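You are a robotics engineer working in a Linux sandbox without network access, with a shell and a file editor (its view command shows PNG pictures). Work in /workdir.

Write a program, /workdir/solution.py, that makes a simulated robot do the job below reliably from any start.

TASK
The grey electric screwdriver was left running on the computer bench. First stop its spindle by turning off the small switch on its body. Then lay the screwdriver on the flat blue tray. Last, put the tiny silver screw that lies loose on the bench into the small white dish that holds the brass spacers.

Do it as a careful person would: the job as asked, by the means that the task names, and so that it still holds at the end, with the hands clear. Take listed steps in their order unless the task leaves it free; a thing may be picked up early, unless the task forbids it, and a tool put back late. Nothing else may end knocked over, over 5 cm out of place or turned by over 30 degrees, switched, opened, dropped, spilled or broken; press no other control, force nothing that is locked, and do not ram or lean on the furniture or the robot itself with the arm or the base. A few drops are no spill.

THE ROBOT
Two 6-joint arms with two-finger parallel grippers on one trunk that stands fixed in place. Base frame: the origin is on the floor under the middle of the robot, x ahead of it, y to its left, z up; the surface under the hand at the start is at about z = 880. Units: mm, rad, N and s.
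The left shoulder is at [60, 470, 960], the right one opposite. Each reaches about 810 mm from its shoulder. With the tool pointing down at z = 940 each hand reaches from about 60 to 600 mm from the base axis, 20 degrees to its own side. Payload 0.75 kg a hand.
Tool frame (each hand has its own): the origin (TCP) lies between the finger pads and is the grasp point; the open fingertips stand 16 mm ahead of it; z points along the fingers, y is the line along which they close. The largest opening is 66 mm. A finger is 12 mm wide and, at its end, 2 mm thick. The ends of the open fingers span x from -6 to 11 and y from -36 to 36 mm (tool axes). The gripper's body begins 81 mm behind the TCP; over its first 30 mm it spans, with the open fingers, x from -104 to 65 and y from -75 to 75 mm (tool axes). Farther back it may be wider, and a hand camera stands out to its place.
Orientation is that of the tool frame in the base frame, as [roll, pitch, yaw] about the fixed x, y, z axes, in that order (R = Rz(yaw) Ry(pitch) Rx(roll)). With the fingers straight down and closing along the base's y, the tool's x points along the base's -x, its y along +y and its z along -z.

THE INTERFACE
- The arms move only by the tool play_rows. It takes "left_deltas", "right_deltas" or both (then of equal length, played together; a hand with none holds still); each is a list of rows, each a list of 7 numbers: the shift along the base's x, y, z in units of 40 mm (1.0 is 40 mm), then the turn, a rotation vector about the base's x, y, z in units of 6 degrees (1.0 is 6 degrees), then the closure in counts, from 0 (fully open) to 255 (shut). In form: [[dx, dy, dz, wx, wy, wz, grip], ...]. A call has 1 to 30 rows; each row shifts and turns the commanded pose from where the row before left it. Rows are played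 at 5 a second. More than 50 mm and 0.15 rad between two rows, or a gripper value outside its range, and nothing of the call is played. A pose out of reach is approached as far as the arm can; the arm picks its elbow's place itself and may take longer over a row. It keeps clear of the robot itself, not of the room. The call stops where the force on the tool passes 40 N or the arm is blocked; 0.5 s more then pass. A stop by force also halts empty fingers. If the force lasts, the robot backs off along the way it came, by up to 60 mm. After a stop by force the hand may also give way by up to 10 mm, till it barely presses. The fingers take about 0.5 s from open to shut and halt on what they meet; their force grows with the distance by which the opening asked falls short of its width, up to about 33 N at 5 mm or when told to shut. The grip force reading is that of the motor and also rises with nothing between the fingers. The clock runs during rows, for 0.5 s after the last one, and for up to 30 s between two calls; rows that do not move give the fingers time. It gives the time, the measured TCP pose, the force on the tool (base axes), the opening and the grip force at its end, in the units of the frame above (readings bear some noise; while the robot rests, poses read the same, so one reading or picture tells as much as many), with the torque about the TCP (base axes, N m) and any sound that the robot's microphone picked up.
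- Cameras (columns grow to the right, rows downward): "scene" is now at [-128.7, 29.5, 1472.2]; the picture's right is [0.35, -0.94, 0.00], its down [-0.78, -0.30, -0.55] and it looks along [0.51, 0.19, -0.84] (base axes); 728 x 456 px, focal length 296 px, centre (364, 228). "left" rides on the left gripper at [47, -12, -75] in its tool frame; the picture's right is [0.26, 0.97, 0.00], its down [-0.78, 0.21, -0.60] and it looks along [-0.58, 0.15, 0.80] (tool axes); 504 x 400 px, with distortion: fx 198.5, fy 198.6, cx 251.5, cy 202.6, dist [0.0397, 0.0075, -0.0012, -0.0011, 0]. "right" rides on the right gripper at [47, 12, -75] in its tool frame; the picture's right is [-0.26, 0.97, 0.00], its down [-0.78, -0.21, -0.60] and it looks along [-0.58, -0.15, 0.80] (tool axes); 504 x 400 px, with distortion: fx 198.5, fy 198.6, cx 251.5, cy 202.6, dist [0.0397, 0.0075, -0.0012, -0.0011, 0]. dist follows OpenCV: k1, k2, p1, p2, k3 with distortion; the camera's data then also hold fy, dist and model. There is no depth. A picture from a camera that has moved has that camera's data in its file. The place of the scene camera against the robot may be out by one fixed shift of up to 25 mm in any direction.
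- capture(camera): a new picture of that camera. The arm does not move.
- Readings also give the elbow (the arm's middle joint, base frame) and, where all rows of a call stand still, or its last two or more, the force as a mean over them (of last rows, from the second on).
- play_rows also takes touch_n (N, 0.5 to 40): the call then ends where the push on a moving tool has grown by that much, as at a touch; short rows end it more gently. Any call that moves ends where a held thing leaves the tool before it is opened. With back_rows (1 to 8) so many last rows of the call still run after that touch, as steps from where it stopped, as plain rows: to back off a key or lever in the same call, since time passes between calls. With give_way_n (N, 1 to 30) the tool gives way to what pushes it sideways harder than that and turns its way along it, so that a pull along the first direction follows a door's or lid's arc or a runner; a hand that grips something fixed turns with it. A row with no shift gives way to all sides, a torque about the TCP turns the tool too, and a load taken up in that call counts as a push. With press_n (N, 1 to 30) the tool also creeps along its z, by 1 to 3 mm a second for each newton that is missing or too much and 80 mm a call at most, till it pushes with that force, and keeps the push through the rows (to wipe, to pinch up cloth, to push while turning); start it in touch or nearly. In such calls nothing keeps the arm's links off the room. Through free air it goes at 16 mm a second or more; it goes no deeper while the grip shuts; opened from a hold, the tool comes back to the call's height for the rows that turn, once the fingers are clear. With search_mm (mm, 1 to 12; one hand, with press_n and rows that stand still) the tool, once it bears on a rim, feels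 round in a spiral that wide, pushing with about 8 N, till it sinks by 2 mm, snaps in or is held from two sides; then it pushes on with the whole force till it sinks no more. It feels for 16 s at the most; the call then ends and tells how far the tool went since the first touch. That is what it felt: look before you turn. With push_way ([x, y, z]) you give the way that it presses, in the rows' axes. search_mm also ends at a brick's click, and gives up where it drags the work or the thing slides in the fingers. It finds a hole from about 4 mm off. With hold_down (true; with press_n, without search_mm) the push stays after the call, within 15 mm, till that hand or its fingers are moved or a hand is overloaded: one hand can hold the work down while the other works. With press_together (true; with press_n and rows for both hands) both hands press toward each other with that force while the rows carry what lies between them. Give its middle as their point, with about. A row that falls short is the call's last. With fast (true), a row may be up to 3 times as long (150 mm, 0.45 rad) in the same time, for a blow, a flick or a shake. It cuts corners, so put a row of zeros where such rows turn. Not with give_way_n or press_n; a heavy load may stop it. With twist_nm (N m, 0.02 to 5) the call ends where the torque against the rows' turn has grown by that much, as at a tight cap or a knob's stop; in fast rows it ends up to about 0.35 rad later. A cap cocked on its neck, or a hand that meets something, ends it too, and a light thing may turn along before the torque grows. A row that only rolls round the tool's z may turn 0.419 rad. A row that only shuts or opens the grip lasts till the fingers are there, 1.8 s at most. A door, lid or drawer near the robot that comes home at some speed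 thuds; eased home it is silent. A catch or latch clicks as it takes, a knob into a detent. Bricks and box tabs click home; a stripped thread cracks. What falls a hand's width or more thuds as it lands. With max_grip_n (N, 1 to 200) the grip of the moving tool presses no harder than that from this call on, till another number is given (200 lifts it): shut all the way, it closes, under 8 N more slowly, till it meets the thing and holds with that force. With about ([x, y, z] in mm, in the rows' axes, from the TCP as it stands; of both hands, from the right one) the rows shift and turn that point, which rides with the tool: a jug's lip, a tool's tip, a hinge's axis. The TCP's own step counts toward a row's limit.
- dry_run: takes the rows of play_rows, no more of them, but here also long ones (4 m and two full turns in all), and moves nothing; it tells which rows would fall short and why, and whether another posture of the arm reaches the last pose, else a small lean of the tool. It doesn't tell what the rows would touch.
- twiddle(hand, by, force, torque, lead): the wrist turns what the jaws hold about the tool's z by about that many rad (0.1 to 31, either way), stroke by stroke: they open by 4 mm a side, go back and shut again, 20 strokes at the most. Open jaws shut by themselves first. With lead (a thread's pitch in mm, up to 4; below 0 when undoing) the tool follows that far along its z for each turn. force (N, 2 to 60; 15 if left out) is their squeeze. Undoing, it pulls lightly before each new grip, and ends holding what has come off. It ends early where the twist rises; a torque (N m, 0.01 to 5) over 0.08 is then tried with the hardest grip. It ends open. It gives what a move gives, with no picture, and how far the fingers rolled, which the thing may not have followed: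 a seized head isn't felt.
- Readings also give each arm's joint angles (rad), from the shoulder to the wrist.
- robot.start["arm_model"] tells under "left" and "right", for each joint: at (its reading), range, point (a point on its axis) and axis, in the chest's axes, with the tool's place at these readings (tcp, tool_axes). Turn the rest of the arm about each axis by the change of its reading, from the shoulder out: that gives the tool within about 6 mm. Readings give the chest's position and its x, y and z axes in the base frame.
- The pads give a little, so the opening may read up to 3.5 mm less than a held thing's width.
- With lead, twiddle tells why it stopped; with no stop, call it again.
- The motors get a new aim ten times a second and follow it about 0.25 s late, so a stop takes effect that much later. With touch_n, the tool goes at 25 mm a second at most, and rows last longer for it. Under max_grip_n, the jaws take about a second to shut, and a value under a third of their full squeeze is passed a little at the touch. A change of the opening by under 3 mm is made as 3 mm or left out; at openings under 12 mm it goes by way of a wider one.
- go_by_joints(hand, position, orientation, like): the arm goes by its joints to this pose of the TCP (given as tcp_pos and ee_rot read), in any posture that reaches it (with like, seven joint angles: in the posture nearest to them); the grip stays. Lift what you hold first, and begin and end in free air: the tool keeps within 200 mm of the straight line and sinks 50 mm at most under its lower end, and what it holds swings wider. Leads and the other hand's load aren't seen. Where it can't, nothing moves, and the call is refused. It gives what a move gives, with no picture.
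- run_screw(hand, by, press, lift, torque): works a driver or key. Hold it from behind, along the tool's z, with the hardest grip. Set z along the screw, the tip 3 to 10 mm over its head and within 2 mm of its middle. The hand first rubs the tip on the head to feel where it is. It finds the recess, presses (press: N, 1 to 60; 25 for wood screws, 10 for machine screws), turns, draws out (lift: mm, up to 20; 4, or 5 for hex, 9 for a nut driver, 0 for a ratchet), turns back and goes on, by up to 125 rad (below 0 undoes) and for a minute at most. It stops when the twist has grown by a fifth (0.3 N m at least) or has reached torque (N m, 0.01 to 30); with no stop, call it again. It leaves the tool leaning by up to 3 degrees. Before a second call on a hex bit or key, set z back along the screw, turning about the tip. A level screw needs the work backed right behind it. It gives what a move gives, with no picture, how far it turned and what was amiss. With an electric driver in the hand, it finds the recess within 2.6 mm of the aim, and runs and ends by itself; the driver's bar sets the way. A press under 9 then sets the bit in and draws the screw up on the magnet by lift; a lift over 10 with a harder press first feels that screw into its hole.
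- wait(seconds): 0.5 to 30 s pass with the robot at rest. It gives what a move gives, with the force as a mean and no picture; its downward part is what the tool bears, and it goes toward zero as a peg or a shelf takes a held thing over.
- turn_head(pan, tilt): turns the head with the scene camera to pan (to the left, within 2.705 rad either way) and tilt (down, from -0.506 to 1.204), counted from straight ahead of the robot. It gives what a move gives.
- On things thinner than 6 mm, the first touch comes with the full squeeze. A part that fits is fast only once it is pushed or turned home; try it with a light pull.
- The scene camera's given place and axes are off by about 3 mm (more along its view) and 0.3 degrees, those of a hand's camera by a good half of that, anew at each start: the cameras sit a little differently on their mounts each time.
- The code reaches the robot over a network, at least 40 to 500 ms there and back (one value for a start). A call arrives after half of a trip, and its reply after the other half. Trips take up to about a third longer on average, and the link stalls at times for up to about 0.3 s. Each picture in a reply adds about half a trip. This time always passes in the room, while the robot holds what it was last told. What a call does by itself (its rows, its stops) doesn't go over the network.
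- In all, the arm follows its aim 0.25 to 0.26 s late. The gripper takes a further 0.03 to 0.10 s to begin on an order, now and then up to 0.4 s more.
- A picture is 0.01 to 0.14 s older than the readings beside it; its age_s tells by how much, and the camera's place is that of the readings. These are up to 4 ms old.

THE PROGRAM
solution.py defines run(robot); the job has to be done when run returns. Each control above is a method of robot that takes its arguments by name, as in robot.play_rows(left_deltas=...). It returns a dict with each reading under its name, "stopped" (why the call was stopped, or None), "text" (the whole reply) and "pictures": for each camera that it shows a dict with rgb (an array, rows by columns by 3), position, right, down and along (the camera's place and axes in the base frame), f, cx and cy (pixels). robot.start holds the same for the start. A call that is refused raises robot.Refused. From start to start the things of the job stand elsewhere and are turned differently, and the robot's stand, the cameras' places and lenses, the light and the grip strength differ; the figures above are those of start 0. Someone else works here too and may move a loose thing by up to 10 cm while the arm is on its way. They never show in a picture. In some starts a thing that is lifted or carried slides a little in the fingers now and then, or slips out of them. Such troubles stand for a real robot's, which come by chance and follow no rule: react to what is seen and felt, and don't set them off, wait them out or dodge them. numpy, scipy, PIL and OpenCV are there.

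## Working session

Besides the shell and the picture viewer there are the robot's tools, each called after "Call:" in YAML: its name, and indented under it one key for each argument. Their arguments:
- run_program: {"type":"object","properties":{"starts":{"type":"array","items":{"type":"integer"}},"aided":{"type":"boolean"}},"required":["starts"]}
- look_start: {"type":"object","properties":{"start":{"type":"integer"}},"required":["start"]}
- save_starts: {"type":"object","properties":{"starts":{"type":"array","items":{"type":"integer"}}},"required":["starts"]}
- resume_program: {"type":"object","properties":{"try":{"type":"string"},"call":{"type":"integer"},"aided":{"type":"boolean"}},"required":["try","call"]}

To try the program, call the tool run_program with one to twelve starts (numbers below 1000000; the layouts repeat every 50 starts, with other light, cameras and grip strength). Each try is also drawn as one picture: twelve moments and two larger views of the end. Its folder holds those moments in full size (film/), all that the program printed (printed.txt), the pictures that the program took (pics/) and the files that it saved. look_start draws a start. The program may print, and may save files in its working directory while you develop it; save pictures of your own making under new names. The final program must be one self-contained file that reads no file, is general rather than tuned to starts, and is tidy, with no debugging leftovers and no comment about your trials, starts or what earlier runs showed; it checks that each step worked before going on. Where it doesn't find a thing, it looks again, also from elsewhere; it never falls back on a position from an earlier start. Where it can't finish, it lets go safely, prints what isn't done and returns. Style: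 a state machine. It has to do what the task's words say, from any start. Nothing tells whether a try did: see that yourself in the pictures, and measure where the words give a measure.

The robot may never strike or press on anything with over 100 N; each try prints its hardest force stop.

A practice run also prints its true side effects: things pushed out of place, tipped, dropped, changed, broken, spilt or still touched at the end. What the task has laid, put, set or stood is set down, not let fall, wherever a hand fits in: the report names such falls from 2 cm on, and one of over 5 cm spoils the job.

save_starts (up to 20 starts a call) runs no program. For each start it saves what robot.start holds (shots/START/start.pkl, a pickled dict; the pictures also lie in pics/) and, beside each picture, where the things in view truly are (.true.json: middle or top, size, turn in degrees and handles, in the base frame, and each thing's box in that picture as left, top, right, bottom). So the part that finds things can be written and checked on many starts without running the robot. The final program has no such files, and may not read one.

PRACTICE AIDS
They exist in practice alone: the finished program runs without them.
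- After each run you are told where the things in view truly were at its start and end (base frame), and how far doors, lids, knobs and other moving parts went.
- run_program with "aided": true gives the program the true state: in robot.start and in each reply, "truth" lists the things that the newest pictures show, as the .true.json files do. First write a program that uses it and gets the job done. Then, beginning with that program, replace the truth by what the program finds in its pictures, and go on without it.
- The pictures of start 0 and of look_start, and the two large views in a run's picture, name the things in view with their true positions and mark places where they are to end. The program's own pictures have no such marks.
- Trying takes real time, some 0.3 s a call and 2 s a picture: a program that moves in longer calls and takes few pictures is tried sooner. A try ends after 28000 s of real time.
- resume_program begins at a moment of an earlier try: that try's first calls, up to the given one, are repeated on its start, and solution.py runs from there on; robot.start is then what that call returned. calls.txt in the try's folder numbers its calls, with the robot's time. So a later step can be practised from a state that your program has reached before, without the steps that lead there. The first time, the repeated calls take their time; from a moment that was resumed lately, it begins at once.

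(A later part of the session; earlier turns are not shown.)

Call:
resume_program:
  try: "023_start62"
  call: 227

```text
start 62: the program ran to its end; ended at 369 s after 154 calls; force stops 0; side effects: none; picture: runs/029_start62/film.png
truly, at the start (base frame, mm): electric screwdriver switch middle [503.0, 78.0, 912.0], turned to 28.0 degrees (shut -28.0, open 28.0); electric screwdriver middle [501.0, 16.0, 893.0], turned -88.0 degrees; repair tray middle [488.0, -250.0, 887.0], turned 153.0 degrees; hex screw middle [355.0, 128.0, 884.0], turned -77.0 degrees; parts dish middle [285.0, -38.0, 887.0], turned -175.0 degrees; brass board spacer middle [276.0, -54.0, 887.0], turned -122.0 degrees; brass board spacer middle [254.0, -35.0, 887.0], turned -99.0 degrees; brass board spacer middle [314.0, -42.0, 887.0], turned -168.0 degrees; brass board spacer middle [290.0, -25.0, 887.0], turned -145.0 degrees; patch cable middle [380.0, 280.0, 883.0]; network plug middle [527.0, 220.0, 886.0], turned -90.0 degrees; cable lug middle [600.0, 170.0, 887.0], turned 90.0 degrees; crimping press lever middle [671.0, 30.0, 1087.0], turned to -0.0 degrees (shut 0.0, open 50.0); network plug middle [527.0, 340.0, 886.0], turned -90.0 degrees
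truly, at the end (base frame, mm): electric screwdriver switch middle [432.0, -232.0, 894.0], turned to -28.0 degrees (shut -28.0, open 28.0); electric screwdriver middle [494.0, -250.0, 904.0], turned -13.0 degrees; repair tray middle [488.0, -250.0, 887.0], turned 153.0 degrees; hex screw middle [270.0, -38.0, 888.0], turned -141.0 degrees; parts dish middle [285.0, -39.0, 887.0], turned -175.0 degrees; hard disk middle [350.0, 580.0, 965.0], turned -90.0 degrees; hard disk middle [425.0, 580.0, 965.0], turned -90.0 degrees; laptop service hatch middle [440.0, -542.0, 912.0], turned to -0.0 degrees (shut 0.0, open 110.0); patch cable middle [380.0, 281.0, 883.0]; disk rack middle [388.0, 580.0, 911.0], turned -90.0 degrees; laptop base middle [448.0, -580.0, 895.0], turned -90.0 degrees; network plug middle [527.0, 340.0, 886.0], turned -90.0 degrees; network plug middle [526.0, 221.0, 886.0], turned -91.0 degrees
truly, parts that move: electric screwdriver switch turns from -28 (shut) to 28 (open) degrees: 28 at the start, -28 to 28 on the way, -28 at the end; crimping press lever turns from 0 (shut) to 50 (open) degrees: -0 at the start, -0 to -0 on the way, -0 at the end; laptop service hatch turns from 0 (shut) to 110 (open) degrees: -0 at the start, -0 to -0 on the way, -0 at the end; disk copier power switch turns from -28 (shut) to 28 (open) degrees: -28 at the start, -28 to -28 on the way, -28 at the end; cable tester power switch turns from -28 (shut) to 28 (open) degrees: -28 at the start, -28 to -28 on the way, -28 at the end; air duster switch turns from -28 (shut) to 28 (open) degrees: -28 at the start, -28 to -28 on the way, -28 at the end
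MODE ('prop', 0.3)
Done: the screwdriver is off and on the tray, the screw is in the dish.
calls 152 pics 24 clock 368.6
```

```bash
cd /workdir && grep -v "STATE recover\|STATE survey\|STATE take_d\|STATE go_on" runs/029_start62/dbg.txt | cut -c1-150 | head -40
```

```text
MODE ('prop', 0.3)
   pick right 5.2 (-0.0, array([-0.4, -0. ])) 0.3
   identify -2.35 0.59+0.03 0.69+0.01 0.70+0.08 0.93+1.00 0.63+0.01 0.73+0.00 0.71+0.15 0.87+0.26 0.59+0.03 0.68+0.01 0.69+0.08 0.93+1.00 0.63+0.01 0.
   unmoved True 0.93
   fit [-2.2  0.2 -0.5] 2 0.91
   fit [-2.  -0.5  0.6] 3 0.91
   grip 25.5 [-19.4   0.8  12.3] [-15.1  -1.    0. ] 889
   held [ 1.8 -0.6  0.2] [-0.   5.1  1.2] 0.74 lean 0.00
STATE lay_driver 251.7
   lay 1.6 [ 480.6 -241.6  897. ] -12 0
   held [-5.8  0.9 -1.8] [ 0.  -1.8 -0.8] 0.74 lean 0.08
   tray [ 9.6 -3.9  5.1] 0.76
   down 12.7/11 10.8/11 9.2/10 8.7/13 8.5/17 [0.3 0.7 8.6] 8.0
STATE seek_screw 294.8
   lookout [245. 240.] 0.32 [235.4  76.9]
   lookout [425. 240.] 0.59 [403.4  54.5]
STATE take_screw 303.8
   see 0.76 [-8.3  0.8] 1
   see 0.82 [-1.   1.1] 1
   gap 0.0 [4. 0. 0.] 24
   see 0.77 [-0.4  0.4] 3
   there 0.9243697478991597
   down -2.8/6 -6.1/5 -6.5/6 -7.5/8 -7.6/10 [ 0.3  0.1 -7.6] 4.8
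   pinch 2.7 888.8
STATE place_screw 336.5
   dish [-2.9 -8.   0.5] 0.72
   drop -5.3 [-10.   4.  -3.]
   down 5.8/5 3.8/5 2.6/6 1.7/10 1.5/13 [ 0.4 -0.9  1.6] 4.2
STATE check_dish 359.2
   dish [-0.5 -7.3 -3.4] 0.72
   steel 133.0
Done: the screwdriver is off and on the tray, the screw is in the dish.
calls 152 pics 24 clock 368.6
```

View /workdir/v/a.png

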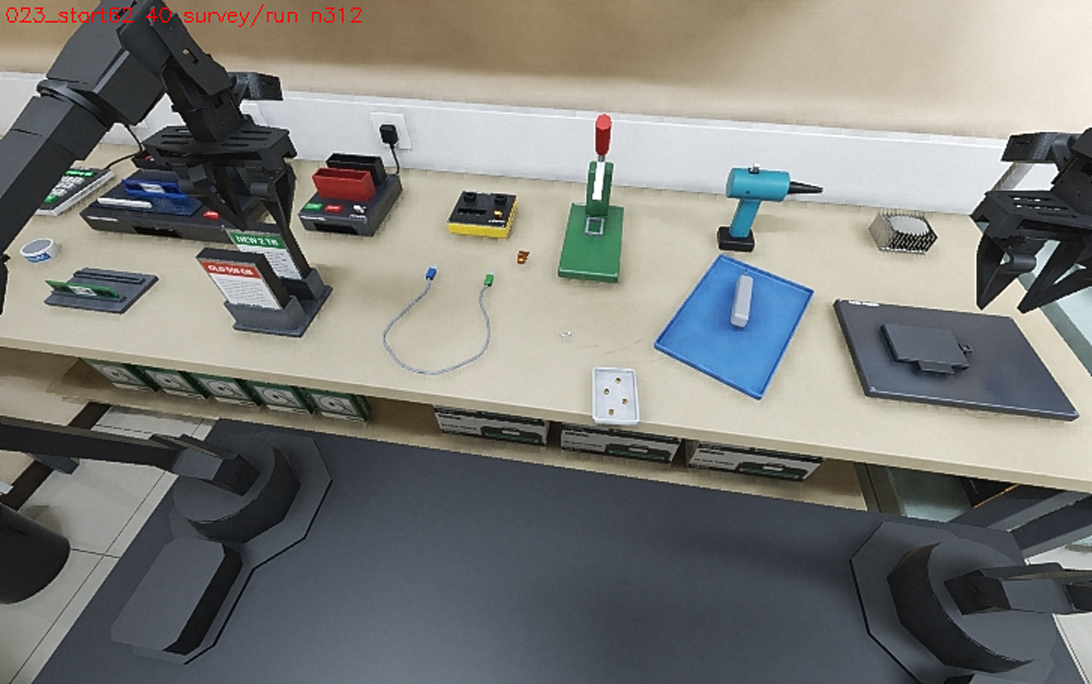

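```bash
cd /workdir && cat build.sh final.sh && wc -l src/*.py && cat src/z_debug.py
```

```text
cd /workdir; cat src/a_vision.py src/b_arm.py src/c_plan.py src/d_job.py src/z_debug.py > solution.py; python3 -c "import solution"
cat src/a_vision.py src/b_arm.py src/c_plan.py src/d_job.py | grep -v '# DBG' > final.py
  415 src/a_vision.py
  159 src/b_arm.py
  183 src/c_plan.py
  450 src/d_job.py
   51 src/z_debug.py
 1258 total


# ======== development only
import pickle as _pickle, traceback as _tb
np.set_printoptions(precision=1, suppress=True, linewidth=200, legacy='1.25')
_LOG = []; _CALLS = []; _P = [None]
class _Proxy:
    def __init__(s, r): s.r = r; s.start = r.start; s.Refused = r.Refused; s.last = r.start; s.n = 0; s.truth = {}
    def __getattr__(s, name):
        def f(**k):
            out = getattr(s.r, name)(**k); s.n += 1
            stack = [f.name for f in _tb.extract_stack()[::-1] if f.name not in ('f', 'look', 'call', 'play')]
            if name == 'capture':
                c = k['camera']
                for t in out.get('truth') or []: s.truth[t['name']] = t
                _LOG.append(dict(tag='/'.join(stack[:2]), n=s.n, side=c, fits=[], pic=out['pictures'][c], truth=out.get('truth'), read={k: v for k, v in s.last.items() if k not in ('truth', 'pictures', 'arm_model')}))
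            else:
                s.last = out; _CALLS.append((s.n, name, stack[:3], k, {a: b for a, b in out.items() if a not in ('truth', 'pictures', 'arm_model', 'text')}))
                if out.get('heard'): print('   heard', out['heard'], 'call', s.n)
                if out.get('stopped'): print('   stopped', out['stopped'][:90], 'call', s.n)
                for side in ('left', 'right'):
                    if side + '_deltas' in k:
                        rows = np.array(k[side + '_deltas'])
                        with open('moves.txt', 'a') as fh:
                            fh.write('%d %s %s cmd %s rows %d pos %s F %s open %.1f\n' % (s.n, '/'.join(stack[:2]), side[0], rows[:, :3].sum(0) * 40, len(rows), np.array(out[side + '_tcp_pos']), np.array(out[side + '_force']).round().astype(int), out[side + '_opening']))
            return out
        return f
MODE = "all"; TD = []; TIPS = []
MODES = {(283, 420, 1169, 282, -420, 1168): ('prop', 0.3)}
_match = match
def match(view, thing, guess, spread, reach=0, about=(0, 0, 0)):
    r = _match(view, thing, guess, spread, reach, about); fit.info = round(float(r[0]), 2)
    if _LOG: _LOG[-1]['fits'].append(dict(thing=(thing.height, thing.patches, thing.solids), cam=view.camera.pos, guess=(guess.pos, guess.rot), spread=spread, reach=reach, about=about, last=(r[1].pos, r[1].rot), info=fit.info))
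    return r
_run = run
def run(robot):
    _P[0] = p = _Proxy(robot)
    global MODE
    if 'left' not in (p.start.get('pictures') or {}) or 'right' not in p.start['pictures']:
        p.start = dict(p.start, pictures={c: robot.capture(camera=c)['pictures'][c] for c in ('left', 'right')})
    for key, mode in MODES.items():
        if abs(np.r_[p.start['left_tcp_pos'], p.start['right_tcp_pos']] - key).max() < 4: MODE = mode[0]; TIPS[:] = mode[1:]; print('MODE', mode)
    try: _run(p)
    finally:
        print('calls', p.n, 'pics', len(_LOG), 'clock', p.last['clock'])
        _pickle.dump(_LOG, open('log.pkl', 'wb')); _pickle.dump(({a: b for a, b in p.start.items() if a != 'pictures'}, _CALLS), open('calls.pkl', 'wb'))
import builtins as _b
def print(*a):
    line = ' '.join(map(str, a))
    with open('dbg.txt', 'a') as f: f.write(line + '\n')
    if not line.startswith(('   ', 'STATE')): _b.print(line[:110])
```

```bash
cd /workdir && cat src/d_job.py
```

```text
# ---------------------------------------------------------------- the job

HEAD_POSES = ((0.15, 0.87), (0.5, 0.95), (-0.3, 0.9), (0.15, 0.65))
ON_BENCH = (10, 10, 8, 1e-3, 1e-3, 0.1)         # how far off a first guess at a thing that lies flat may be
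MOST_STEPS, MOST_TROUBLES, MOST_FLIPS = 150, 20, 4
MOST_TROUBLES = 12  # DBG


def need(found, complaint):
    if not found:
        raise Trouble(complaint)
    return found


class Job:
    """A state machine: each state does one step, checks it, and returns the next state."""

    def __init__(self, robot):
        self.rig = Rig(robot)
        self.arms = [Arm(self.rig, side) for side in ("left", "right")]
        self.scene_shift = np.zeros(3)      # puts the scene camera right, as the hands have found it
        self.floor = BENCH                  # the bench top, as the hands have found it
        self.driver = self.tray = self.dish = self.screw = self.free = None
        self.holder = None                  # the arm that holds something
        self.grip = None                    # that hand's pose on the screwdriver
        self.can_switch = False             # whether that grip leaves the toggle free
        self.side = 0.0                     # how far the screwdriver has rolled over
        self.pointing = np.zeros(3)         # which way its bit pointed when a hand last saw it
        self.failed_picks, self.flips, self.push_height = [], 0, 0.0
        self.troubles, self.searches, self.tried_places = 0, 0, []
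        self.set_down = self.laid = self.screw_taken = self.screw_in = False
        if MODE in ("back", "prop"): self.pointing, self.scene_shift, self.rig.switched_off = heading(TIPS.pop()), np.array([-14.7, 0.7, 0]), MODE == "prop"  # DBG

    def run(self):
        state = self.survey
        for _ in range(MOST_STEPS):
            print("STATE", state.__name__, self.rig.readings["clock"])  # DBG
            try:
                state = state()
            except Trouble as trouble:
                print("Trouble:", trouble)
                state, self.troubles = self.recover, self.troubles + 1
            if state is None:
                print("Done: the screwdriver is off and on the tray, the screw is in the dish.")
                return
            if self.troubles > MOST_TROUBLES:
                break
        self.give_up()

    @property
    def switched_off(self):
        return self.rig.switched_off

    def other(self, arm):
        return self.arms[arm is self.arms[0]]

    def still_holding(self):
        return self.holder and (20 < self.holder.opening < 33 if self.grip else 1.2 < self.holder.opening < 9)

    def note_empty_hands(self):
        if self.grip:
            self.pointing = self.held.rot[:, 0]
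        self.holder = self.grip = None

    def locate(self, view, thing, last=None):
        """A thing's pose on the bench by the scene camera, or None. The last pose helps where it is partly hidden."""
        rough = search(view, thing)
        agreement, fine = max((match(view, thing, guess, ON_BENCH, 10 * (guess is last))
                               for guess in (last, rough) if guess), key=lambda entry: entry[0], default=(0, None))
        if agreement < 0.6:
            return last or rough
        ray = fine.pos - view.camera.pos
        return fine.shifted(ray * (BENCH + thing.height / 2 - fine.pos[2]) / ray[2])

    def locate_driver(self, view):
        """The screwdriver's pose, or None. Where its switch is not on top, its bare body gives the better outline."""
        things = ((driver_model(off=self.switched_off), 0.0), (BARE_BODY, 0.2))
        best = cheapest([pose and (doubt - match(view, thing, pose, ON_BENCH)[0], pose)
                         for thing, doubt in things for pose in [self.locate(view, thing)]])

    def glance(self, thing, last):
        return self.locate(self.rig.look("scene", self.scene_shift), thing, last)

    # ---- taking stock

    def survey(self):
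        """With the hands out of the way, find the things, turning the head as needed, and see what is left to do."""
        for arm in self.arms:
            arm.park()
        for pan, tilt in HEAD_POSES:
            self.rig.call("turn_head", pan=pan, tilt=tilt)
            view = self.rig.look("scene", self.scene_shift)
            self.tray, self.dish = self.locate(view, TRAY), self.locate(view, DISH)
            if self.tray and self.dish:
                view.hide(DISH, self.dish)
                self.driver = self.locate_driver(view)
                if self.driver:
                    break
        else:
            raise Trouble("the screwdriver, the tray or the dish is not in sight")
        if self.driver.rot[:, 0] @ self.pointing < -0.5:
            self.driver = self.driver @ END_FOR_END
        corners = (self.tray.inverse() @ self.driver)(FOOTPRINT)
        self.laid = self.switched_off and self.set_down and (abs(corners[:, :2]) < [147, 92]).all()
        self.laid = self.laid or MODE == "screw"  # DBG
        if not self.laid:
            self.free = FreeSpace(view, self.driver, self.tray, self.dish)
            return self.take_driver
        if self.screw_in:
            return None
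        return self.check_dish if self.screw_taken else self.seek_screw

    def recover(self):
        """After a trouble, go on with what is still held, or else open the hands and take stock."""
        if self.still_holding():
            self.other(self.holder).park()
            self.holder.lift(max(self.floor + CLEARANCE - self.holder.pose(TIP)[2], 0))
            return self.go_on_with_driver if self.grip else self.place_screw
        self.note_empty_hands()
        for arm in self.arms:
            arm.set_jaws(min(arm.opening + 16, 66))
        return self.survey

    def give_up(self):
        """Set down what is held, clear the hands away and tell what is left undone."""
        try:
            if self.still_holding():
                arm = self.holder
                self.other(arm).park()
                arm.touch_down(arm.pose.shifted((self.floor + 14 - arm.pose(TIP)[2]) * UP))
                arm.let_go(arm.opening + 16)
            for arm in self.arms:
                arm.park()
        except Trouble as trouble:
            print("Trouble:", trouble)
        steps = {"switching the screwdriver off": self.switched_off, "laying it on the tray": self.laid,
                 "putting the screw into the dish": self.screw_in}
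        print("Not done:", ", ".join(step for step, done in steps.items() if not done))

    # ---- the screwdriver

    @property
    def model(self):
        return driver_model(self.side, self.switched_off)

    @property
    def held(self):
        return self.holder.pose @ self.grip.inverse()

    def take_driver(self):
        """Close in on the screwdriver by the hand's own camera, grip its body and lift it."""
        if self.switched_off:
            plan = plan_pick(self.arms, CARRY_GRIPS, self.driver, self.failed_picks,
                             then=lambda arm, grip: plan_lay(arm, grip, self.tray))
        else:
            plan = plan_pick(self.arms, SWITCH_GRIPS, self.driver, self.failed_picks)
        _, arm, grip, roll = need(plan or plan_pick(self.arms, CARRY_GRIPS, self.driver, self.failed_picks),
                                  "the screwdriver is out of reach")
        self.failed_picks.append((arm, grip))
        print("   pick", arm.side, plan and round(plan[0], 1), yaw_and_lean(grip.rot), roll)  # DBG
        self.other(arm).park()
        arm.set_jaws(66)
        hover = backed(self.driver @ aslant(grip, roll), 110)
        arm.move(hover.shifted([-50, 0, 30]))
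        arm.move(hover)
        self.side, driver = need(identify_driver(arm.look(), self.driver, self.switched_off, self.pointing),
                                 "the screwdriver is not where it was")
        self.pointing = driver.rot[:, 0]
        print("   identify", self.side, " ".join(TD)); TD.clear()  # DBG
        if flat_distance(driver.pos, self.driver.pos) > 50 or abs(wrap(driver.yaw - self.driver.yaw)) > 0.6:
            self.driver = Pose.level(driver.pos, driver.yaw)
            return self.take_driver
        if abs(self.side) == PROPPED:       # gripped aslant, it rolls back onto its side
            wanted = 0.35 * np.sign(self.side)
            roll = wanted if np.isfinite(grip_cost(arm, driver.pos, driver.rot, grip, wanted)) else roll
        grasp = aslant(grip, roll)
        unmoved = fit(self.rig.look("scene", self.scene_shift), self.model, self.driver, (1, 1, 1, 0.01, 0.01, 0.01))
        print("   unmoved", bool(unmoved), fit.info)  # DBG
        for distance, within in ((60, 4), (32, 2)):
            arm.move(backed(driver @ grasp, distance), within)
            before = driver
            driver = fit(arm.look(), self.model, before, (8, 8, 8, 0.04, 0.04, 0.05), 20, GRIP_POINT, least=0.45)
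            print("   fit", driver and driver.pos - before.pos, driver and round(np.degrees(driver.tilt)), fit.info)  # DBG
            need(driver and flat_distance(driver.pos, before.pos) < 12, "the screwdriver has moved")
            arm.set_jaws(40)
        if unmoved:
            self.scene_shift[:2] += (driver.pos - self.driver.pos)[:2]
        self.floor = driver(GRIP_POINT)[2] - GRIP_POINT[2] - 13
        for distance in (14, 0):
            arm.move(backed(driver @ grasp, distance), within=1.5, stride=10)
        arm.ease_off(11)
        grip_taken = rolled(-roll) @ driver.inverse() @ arm.pose
        self.set_down = False
        arm.set_jaws(0)
        print("   grip", arm.opening, grip_taken.pos, self.scene_shift, round(self.floor))  # DBG
        need(21 < arm.opening < 30, "the fingers missed the screwdriver")
        self.holder, self.grip, self.can_switch = arm, grip_taken, grip in SWITCH_GRIPS
        self.side = np.clip(self.side, -np.pi / 2, np.pi / 2)
        self.failed_picks, self.flips, self.push_height = [], 0, 0.0
        arm.lift(CLEARANCE, within=3)
        return self.go_on_with_driver

    def look_at_held(self):
        """Look through the holding hand's camera: note how the screwdriver sits and how its toggle leans."""
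        need(self.still_holding(), "the screwdriver slipped out")
        view = self.holder.look()
        seen = (fit(view, self.model, self.held, (4, 1, 3, 0.004, 0.08, 0.01), 0, GRIP_POINT)
                or fit(view, self.model, self.held, (10, 2, 8, 0.05, 0.2, 0.05), 20, GRIP_POINT, least=0.5))
        print("   held", seen and (self.held.inverse() @ seen)(GRIP_POINT) - GRIP_POINT, seen and np.degrees(turn_vector(self.held.rot.T @ seen.rot)), fit.info, "lean %.2f" % toggle_lean(view, (seen or self.held) @ rolled(self.side)))  # DBG
        if seen:
            self.grip = seen.inverse() @ self.holder.pose
            lean = 0 if self.side else toggle_lean(view, seen)
            self.rig.switched_off = bool(lean < (0.3 if self.switched_off else -0.35))
        return view

    def carry(self, driver, clearance=CLEARANCE):
        """Bring the screwdriver, level and low over the bench, to above this pose; it is drawn back before it turns."""
        arm, held = self.holder, self.held
        height = self.floor + 13 + clearance
        goal = Pose([*driver.pos[:2], height], driver.rot) @ self.grip
        if np.linalg.norm(goal.pos - arm.pose.pos) > 20:
            arm.take_up_slack()
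            level = Pose.level([*held.pos[:2], max(height, self.held.pos[2])], held.yaw) @ self.grip
            if held.tilt > 0.06:
                arm.move(level, stride=12)
            if level.pos[0] > goal.pos[0] + 40:
                arm.move(arm.pose.shifted([goal.pos[0] - level.pos[0], 0, 0]), stride=18)
                arm.take_up_slack()
        arm.move(goal, within=4, stride=18)

    def go_on_with_driver(self):
        """With the screwdriver in hand, choose the next step by the state of its switch."""
        self.look_at_held()
        if MODE[:3] == "tip" and self.switched_off == (MODE[3] == "1") and TIPS:  # DBG
            a = self.holder; h = self.held; r = TIPS.pop(0)  # DBG
            self.set_driver_down(Pose.level([420, 215, self.floor + 24], h.yaw) @ rolled(r))  # DBG
            raise Trouble("tipped on purpose")  # DBG
        if self.switched_off:
            return self.lay_driver
        return self.show_switch if self.can_switch and self.flips < MOST_FLIPS else self.pass_driver

    def show_switch(self):
        """Hold the switch towards the other hand and bring that hand near."""
        pusher = self.other(self.holder)
        _, place = need(plan_showing(self.holder, pusher, self.grip, self.side, self.free), "the hands cannot meet")
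        print("   show", round(_, 1), place.pos, round(np.degrees(place.yaw)))  # DBG
        self.carry(place, place.pos[2] - BENCH - 13)
        self.look_at_held()
        pusher.set_jaws(44)
        pusher.move((self.held @ rolled(self.side) @ WATCH).shifted(self.held.rot @ [-30, 0, 0] + 60 * UP), stride=35)
        return self.flip_switch

    def flip_switch(self):
        """Set the other hand's fingers astride the toggle and sweep them sideways until it clicks."""
        holder, pusher, driver = self.holder, self.other(self.holder), self.held @ rolled(self.side)
        self.flips, leans = self.flips + 1, []
        for stance, within, reach in ((WATCH, 5, 44), (WATCH, 2.5, 12), (PUSH.shifted([-6, 0, 10]), 2, 8)):
            pusher.move(driver @ stance, within, stride=20)
            before = driver  # DBG
            view = pusher.look()
            driver = fit(view, driver_model(), driver, (10, 10, 10, 0.05, 0.05, 0.05), reach, TOGGLE_ON.pos, least=0.5)
            print("   air", fit.info, driver and (before.inverse()(driver(TOGGLE_ON.pos)) - TOGGLE_ON.pos, np.degrees(turn_vector(before.rot.T @ driver.rot))))  # DBG
            leans.append(toggle_lean(view, need(driver, "the switch is not in sight")))
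        print("   leans", np.round(leans, 2).tolist())  # DBG
        if self.side and max(leans) < -0.06:        # only this hand sees the toggle of a screwdriver on its side
            self.rig.switched_off = True
        in_holder, push = holder.pose.inverse() @ driver, PUSH.shifted(self.push_height * UP)
        pusher.move(driver @ push, within=1.5, stride=12)
        for _ in range(12 + 4 * self.flips):
            driver = holder.pose @ in_holder
            off = push.pos - driver.inverse()(pusher.pose.pos)
            swept = off[1] > 24
            TD.append("%.0f,%.0f/%.0f" % (off[1], -off[2], (driver.rot.T @ self.rig.readings[pusher.side + "_force"])[1]))  # DBG
            if swept or self.switched_off:
                break
            pusher.play([driver.rot @ [0.7 * off[0], -4, 0.7 * off[2]]])
        print("   sweep", " ".join(TD), holder.opening); TD.clear()  # DBG
        self.push_height += -2.5 if swept else 2.0
        pusher.move(driver @ push.shifted(10 * UP), within=3, stride=8)
        pusher.move(driver @ WATCH, stride=12)
        self.look_at_held()
        if not self.switched_off and self.flips < MOST_FLIPS:
            return self.flip_switch
        pusher.move(pusher.pose.shifted(driver.rot @ [-30, 0, 0] + 60 * UP))
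        pusher.park()
        return self.go_on_with_driver

    def set_driver_down(self, driver):
        arm = self.holder
        self.carry(driver)
        arm.touch_down(driver @ self.grip)
        need(self.still_holding(), "the screwdriver slipped out")
        self.note_empty_hands()
        self.set_down = self.switched_off
        arm.set_jaws(38)
        arm.move(backed(arm.pose, 50), stride=15)
        return self.survey

    def lay_driver(self):
        """Lay the screwdriver on the tray, or pass it on where another grip reaches the tray better."""
        self.tray = self.glance(TRAY, self.tray)
        plan = plan_lay(self.holder, self.grip, self.tray)
        passing = plan and plan[0] > 4 and self.plan_handover()
        if not plan or passing and passing[0] + 2 < plan[0]:
            return self.pass_driver
        print("   lay", round(plan[0], 1), plan[1].pos, round(np.degrees(plan[1].yaw)), round(np.degrees(plan[1].tilt)))  # DBG
        self.carry(plan[1])
        tray = fit(self.look_at_held(), TRAY, self.tray, (15, 15, 6, 0.05, 0.05, 0.05), 50)
        print("   tray", tray and tray.pos - self.tray.pos, fit.info)  # DBG
        if not tray:
            need(fit(self.rig.look("scene", self.scene_shift), TRAY, self.tray, ON_BENCH, least=0.5),
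                 "the tray is not under the hand")
            tray = self.tray
        need(self.switched_off, "the switch is on again")
        return self.set_driver_down(tray @ self.tray.inverse() @ plan[1])

    def plan_handover(self, roll=0.0):
        if self.switched_off:
            takers = [(plan[0], arm, grip) for arm in self.arms for grip in CARRY_GRIPS
                      for plan in [plan_lay(arm, grip, self.tray)] if plan]
        else:
            takers = [(0, arm, grip) for arm in self.arms for grip in SWITCH_GRIPS]
        return plan_pass(self.holder, self.grip, roll, takers, self.free)

    def pass_driver(self):
        """Put the screwdriver down on bare bench where the next step can take it.

        Where the toggle was not to be had, it may be underneath: set down aslant, it then rolls onto its side.
        """
        roll = 0.6 if self.side and self.flips >= MOST_FLIPS and not self.switched_off else 0.0
        roll *= -1 if MODE == "back" else 1  # DBG
        _, place = need(self.plan_handover(roll), "there is no room to change hands")
        print("   pass", round(_, 1), place.pos, round(np.degrees(place.yaw)), roll)  # DBG
        return self.set_driver_down(place.shifted((self.floor - BENCH + 20 * abs(roll)) * UP) @ rolled(roll))

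    # ---- the screw

    def seek_screw(self):
        """Fly a hand's camera over the bench, from where the screw was last seen, until it shows."""
        start = self.screw.pos if self.screw else LOOKOUTS[0]
        stagger = self.searches % 2 * np.array([30, -60, 0])
        for spot in sorted(LOOKOUTS, key=lambda spot: np.linalg.norm((spot - start) * [1, 2, 0])):
            _, pose, arm = cheapest([plan and (*plan, arm) for arm in self.arms
                                     for plan in [plan_reach(arm, spot + stagger, arm.square_yaw)]])
            self.other(arm).park()
            arm.set_jaws(66)
            arm.move(pose, stride=40)
            for score, screw in find_screws(arm.look(), around(spot, 220), self.floor, step=0.8):
                print("   lookout", spot[:2], round(float(score), 2), screw.pos[:2])  # DBG
                tries = sum(flat_distance(screw.pos, place) < 15 for place in self.tried_places)
                if score > 0.35 and tries < 2 and (abs(self.dish.inverse()(screw.pos)[:2]) > [53, 38]).any():
                    self.screw = screw
                    self.tried_places.append(screw.pos)
                    return self.take_screw
        self.searches, self.tried_places = self.searches + 1, []
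        raise Trouble("the screw is not in sight")

    def see_screw(self, view, reach, least=0.35):
        """The screw where it is seen near its last place, or None."""
        for score, screw in find_screws(view, around(self.screw.pos, reach + 25), self.floor):
            print("   see", round(float(score), 2), (screw.pos - self.screw.pos)[:2], round(np.degrees(wrap(screw.yaw - self.screw.yaw))))  # DBG
            if score > least and flat_distance(screw.pos, self.screw.pos) < reach:
                return screw
        return None

    def pinch(self, arm, shift=(HEAD_GRIP, 0, 0)):
        return self.screw @ need(plan_pinch(arm, self.screw), "the screw is out of reach")[1].shifted(shift)

    def take_screw(self):
        """Close in on the screw, feel for the bench with the fingertips, pinch the screw and lift it."""
        plans = [(plan_pinch(arm, self.screw), plan_reach(arm, self.dish.pos, 0.0), arm) for arm in self.arms]
        _, arm = need(cheapest([pinch and reach and (pinch[0] + reach[0], arm) for pinch, reach, arm in plans]),
                      "the screw is out of reach")
        self.other(arm).park()
        arm.set_jaws(66)
        confirmed = False
        for height, within in ((85, None), (48, 4)):
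            arm.move(self.pinch(arm).shifted(height * UP), within, stride=25)
            view = arm.look()
            seen = self.see_screw(view, 25) or self.see_screw(view, 120, least=0.5)
            if seen:
                before, self.screw, confirmed = self.screw, seen, True
                if flat_distance(seen.pos, before.pos) > 25:
                    return self.take_screw
        need(confirmed, "the screw is not where it seemed to be")
        _, shift, opening = plan_gap(view, self.screw)
        print("   gap", round(_, 1), shift, opening)  # DBG
        arm.set_jaws(opening)
        arm.move(self.pinch(arm, shift).shifted(28 * UP), within=2, stride=15)
        view = arm.look()
        seen = self.see_screw(view, 8, least=0.5)
        self.screw = Pose(seen.pos, self.screw.rot) if seen else self.screw
        print("   there", clutter(view, self.screw(grid((-8, 9, -3, 4), 0.0, 1.0))).mean())  # DBG
        need(clutter(view, self.screw(grid((-8, 9, -3, 4), 0.0, 1.0))).mean() > 0.15, "the screw has moved")
        arm.touch_down(self.pinch(arm, shift))
        arm.look()  # DBG
        arm.set_jaws(0)
        print("   pinch", arm.opening, round(self.floor, 1))  # DBG
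        need(1.2 < arm.opening < 9, "the fingers missed the screw")
        self.holder, self.screw_taken, self.floor = arm, True, arm.pose(TIP)[2]
        arm.lift(CLEARANCE - 6, within=4)
        if self.see_screw(arm.look(), 6, least=0.5):
            arm.touch_down(self.pinch(arm, shift))
            self.holder = None
            raise Trouble("the screw is still on the bench")
        return self.place_screw

    def hover_over_dish(self, arm, height):
        """Bring the dish into the hand's view, from another angle after each trouble: its pose, and the view."""
        dish = self.dish = self.glance(DISH, self.dish)
        yaw = arm.bearing(dish.pos) + (0.0, 0.35, -0.35)[self.troubles % 3]
        beyond = 57 - max(abs(heading(yaw) @ dish.rot) * [50, 35, 0])       # keeps its near end in the picture
        spot = dish.pos + beyond * heading(yaw) + (self.floor + height - dish.pos[2]) * UP
        arm.move(need(plan_reach(arm, spot, yaw), "the dish is out of reach")[1], within=5, stride=18)
        view = arm.look()
        seen = fit(view, DISH, dish, (15, 15, 6, 0.06, 0.06, 0.1), 50)
        print("   dish", seen and seen.pos - dish.pos, fit.info)  # DBG
        return need(seen, "the dish is not under the hand"), view

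    def place_screw(self):
        """Set the screw down on a free patch of the dish's floor."""
        arm = self.holder
        dish, view = self.hover_over_dish(arm, CLEARANCE - 2)
        _, drop = need(plan_drop(arm, view, dish), "the dish is out of reach")
        print("   drop", round(_, 1), drop(TIP))  # DBG
        for _ in range(2):
            arm.move((dish @ drop).shifted(28 * UP), within=2, stride=12)
            dish = need(fit(arm.look(), DISH, dish, (4, 4, 3, 0.02, 0.02, 0.03)), "the dish has moved")
        arm.touch_down(dish @ drop)
        self.holder, self.screw = None, Pose(dish.pos)
        arm.let_go(13)
        return self.check_dish

    def check_dish(self):
        """Look into the dish for the screw."""
        nearest = min(self.arms, key=lambda arm: flat_distance(arm.pose.pos, self.dish.pos))
        arm = nearest if plan_reach(nearest, self.dish.pos + [40, 0, 70], 0.0) else self.other(nearest)
        self.other(arm).park()
        arm.set_jaws(66)
        self.dish, view = self.hover_over_dish(arm, 70)
        print("   steel", steel_in_dish(view, self.dish))  # DBG
        self.screw_in = steel_in_dish(view, self.dish) > 45
        return self.survey if self.screw_in else self.seek_screw


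def run(robot):
    Job(robot).run()
```

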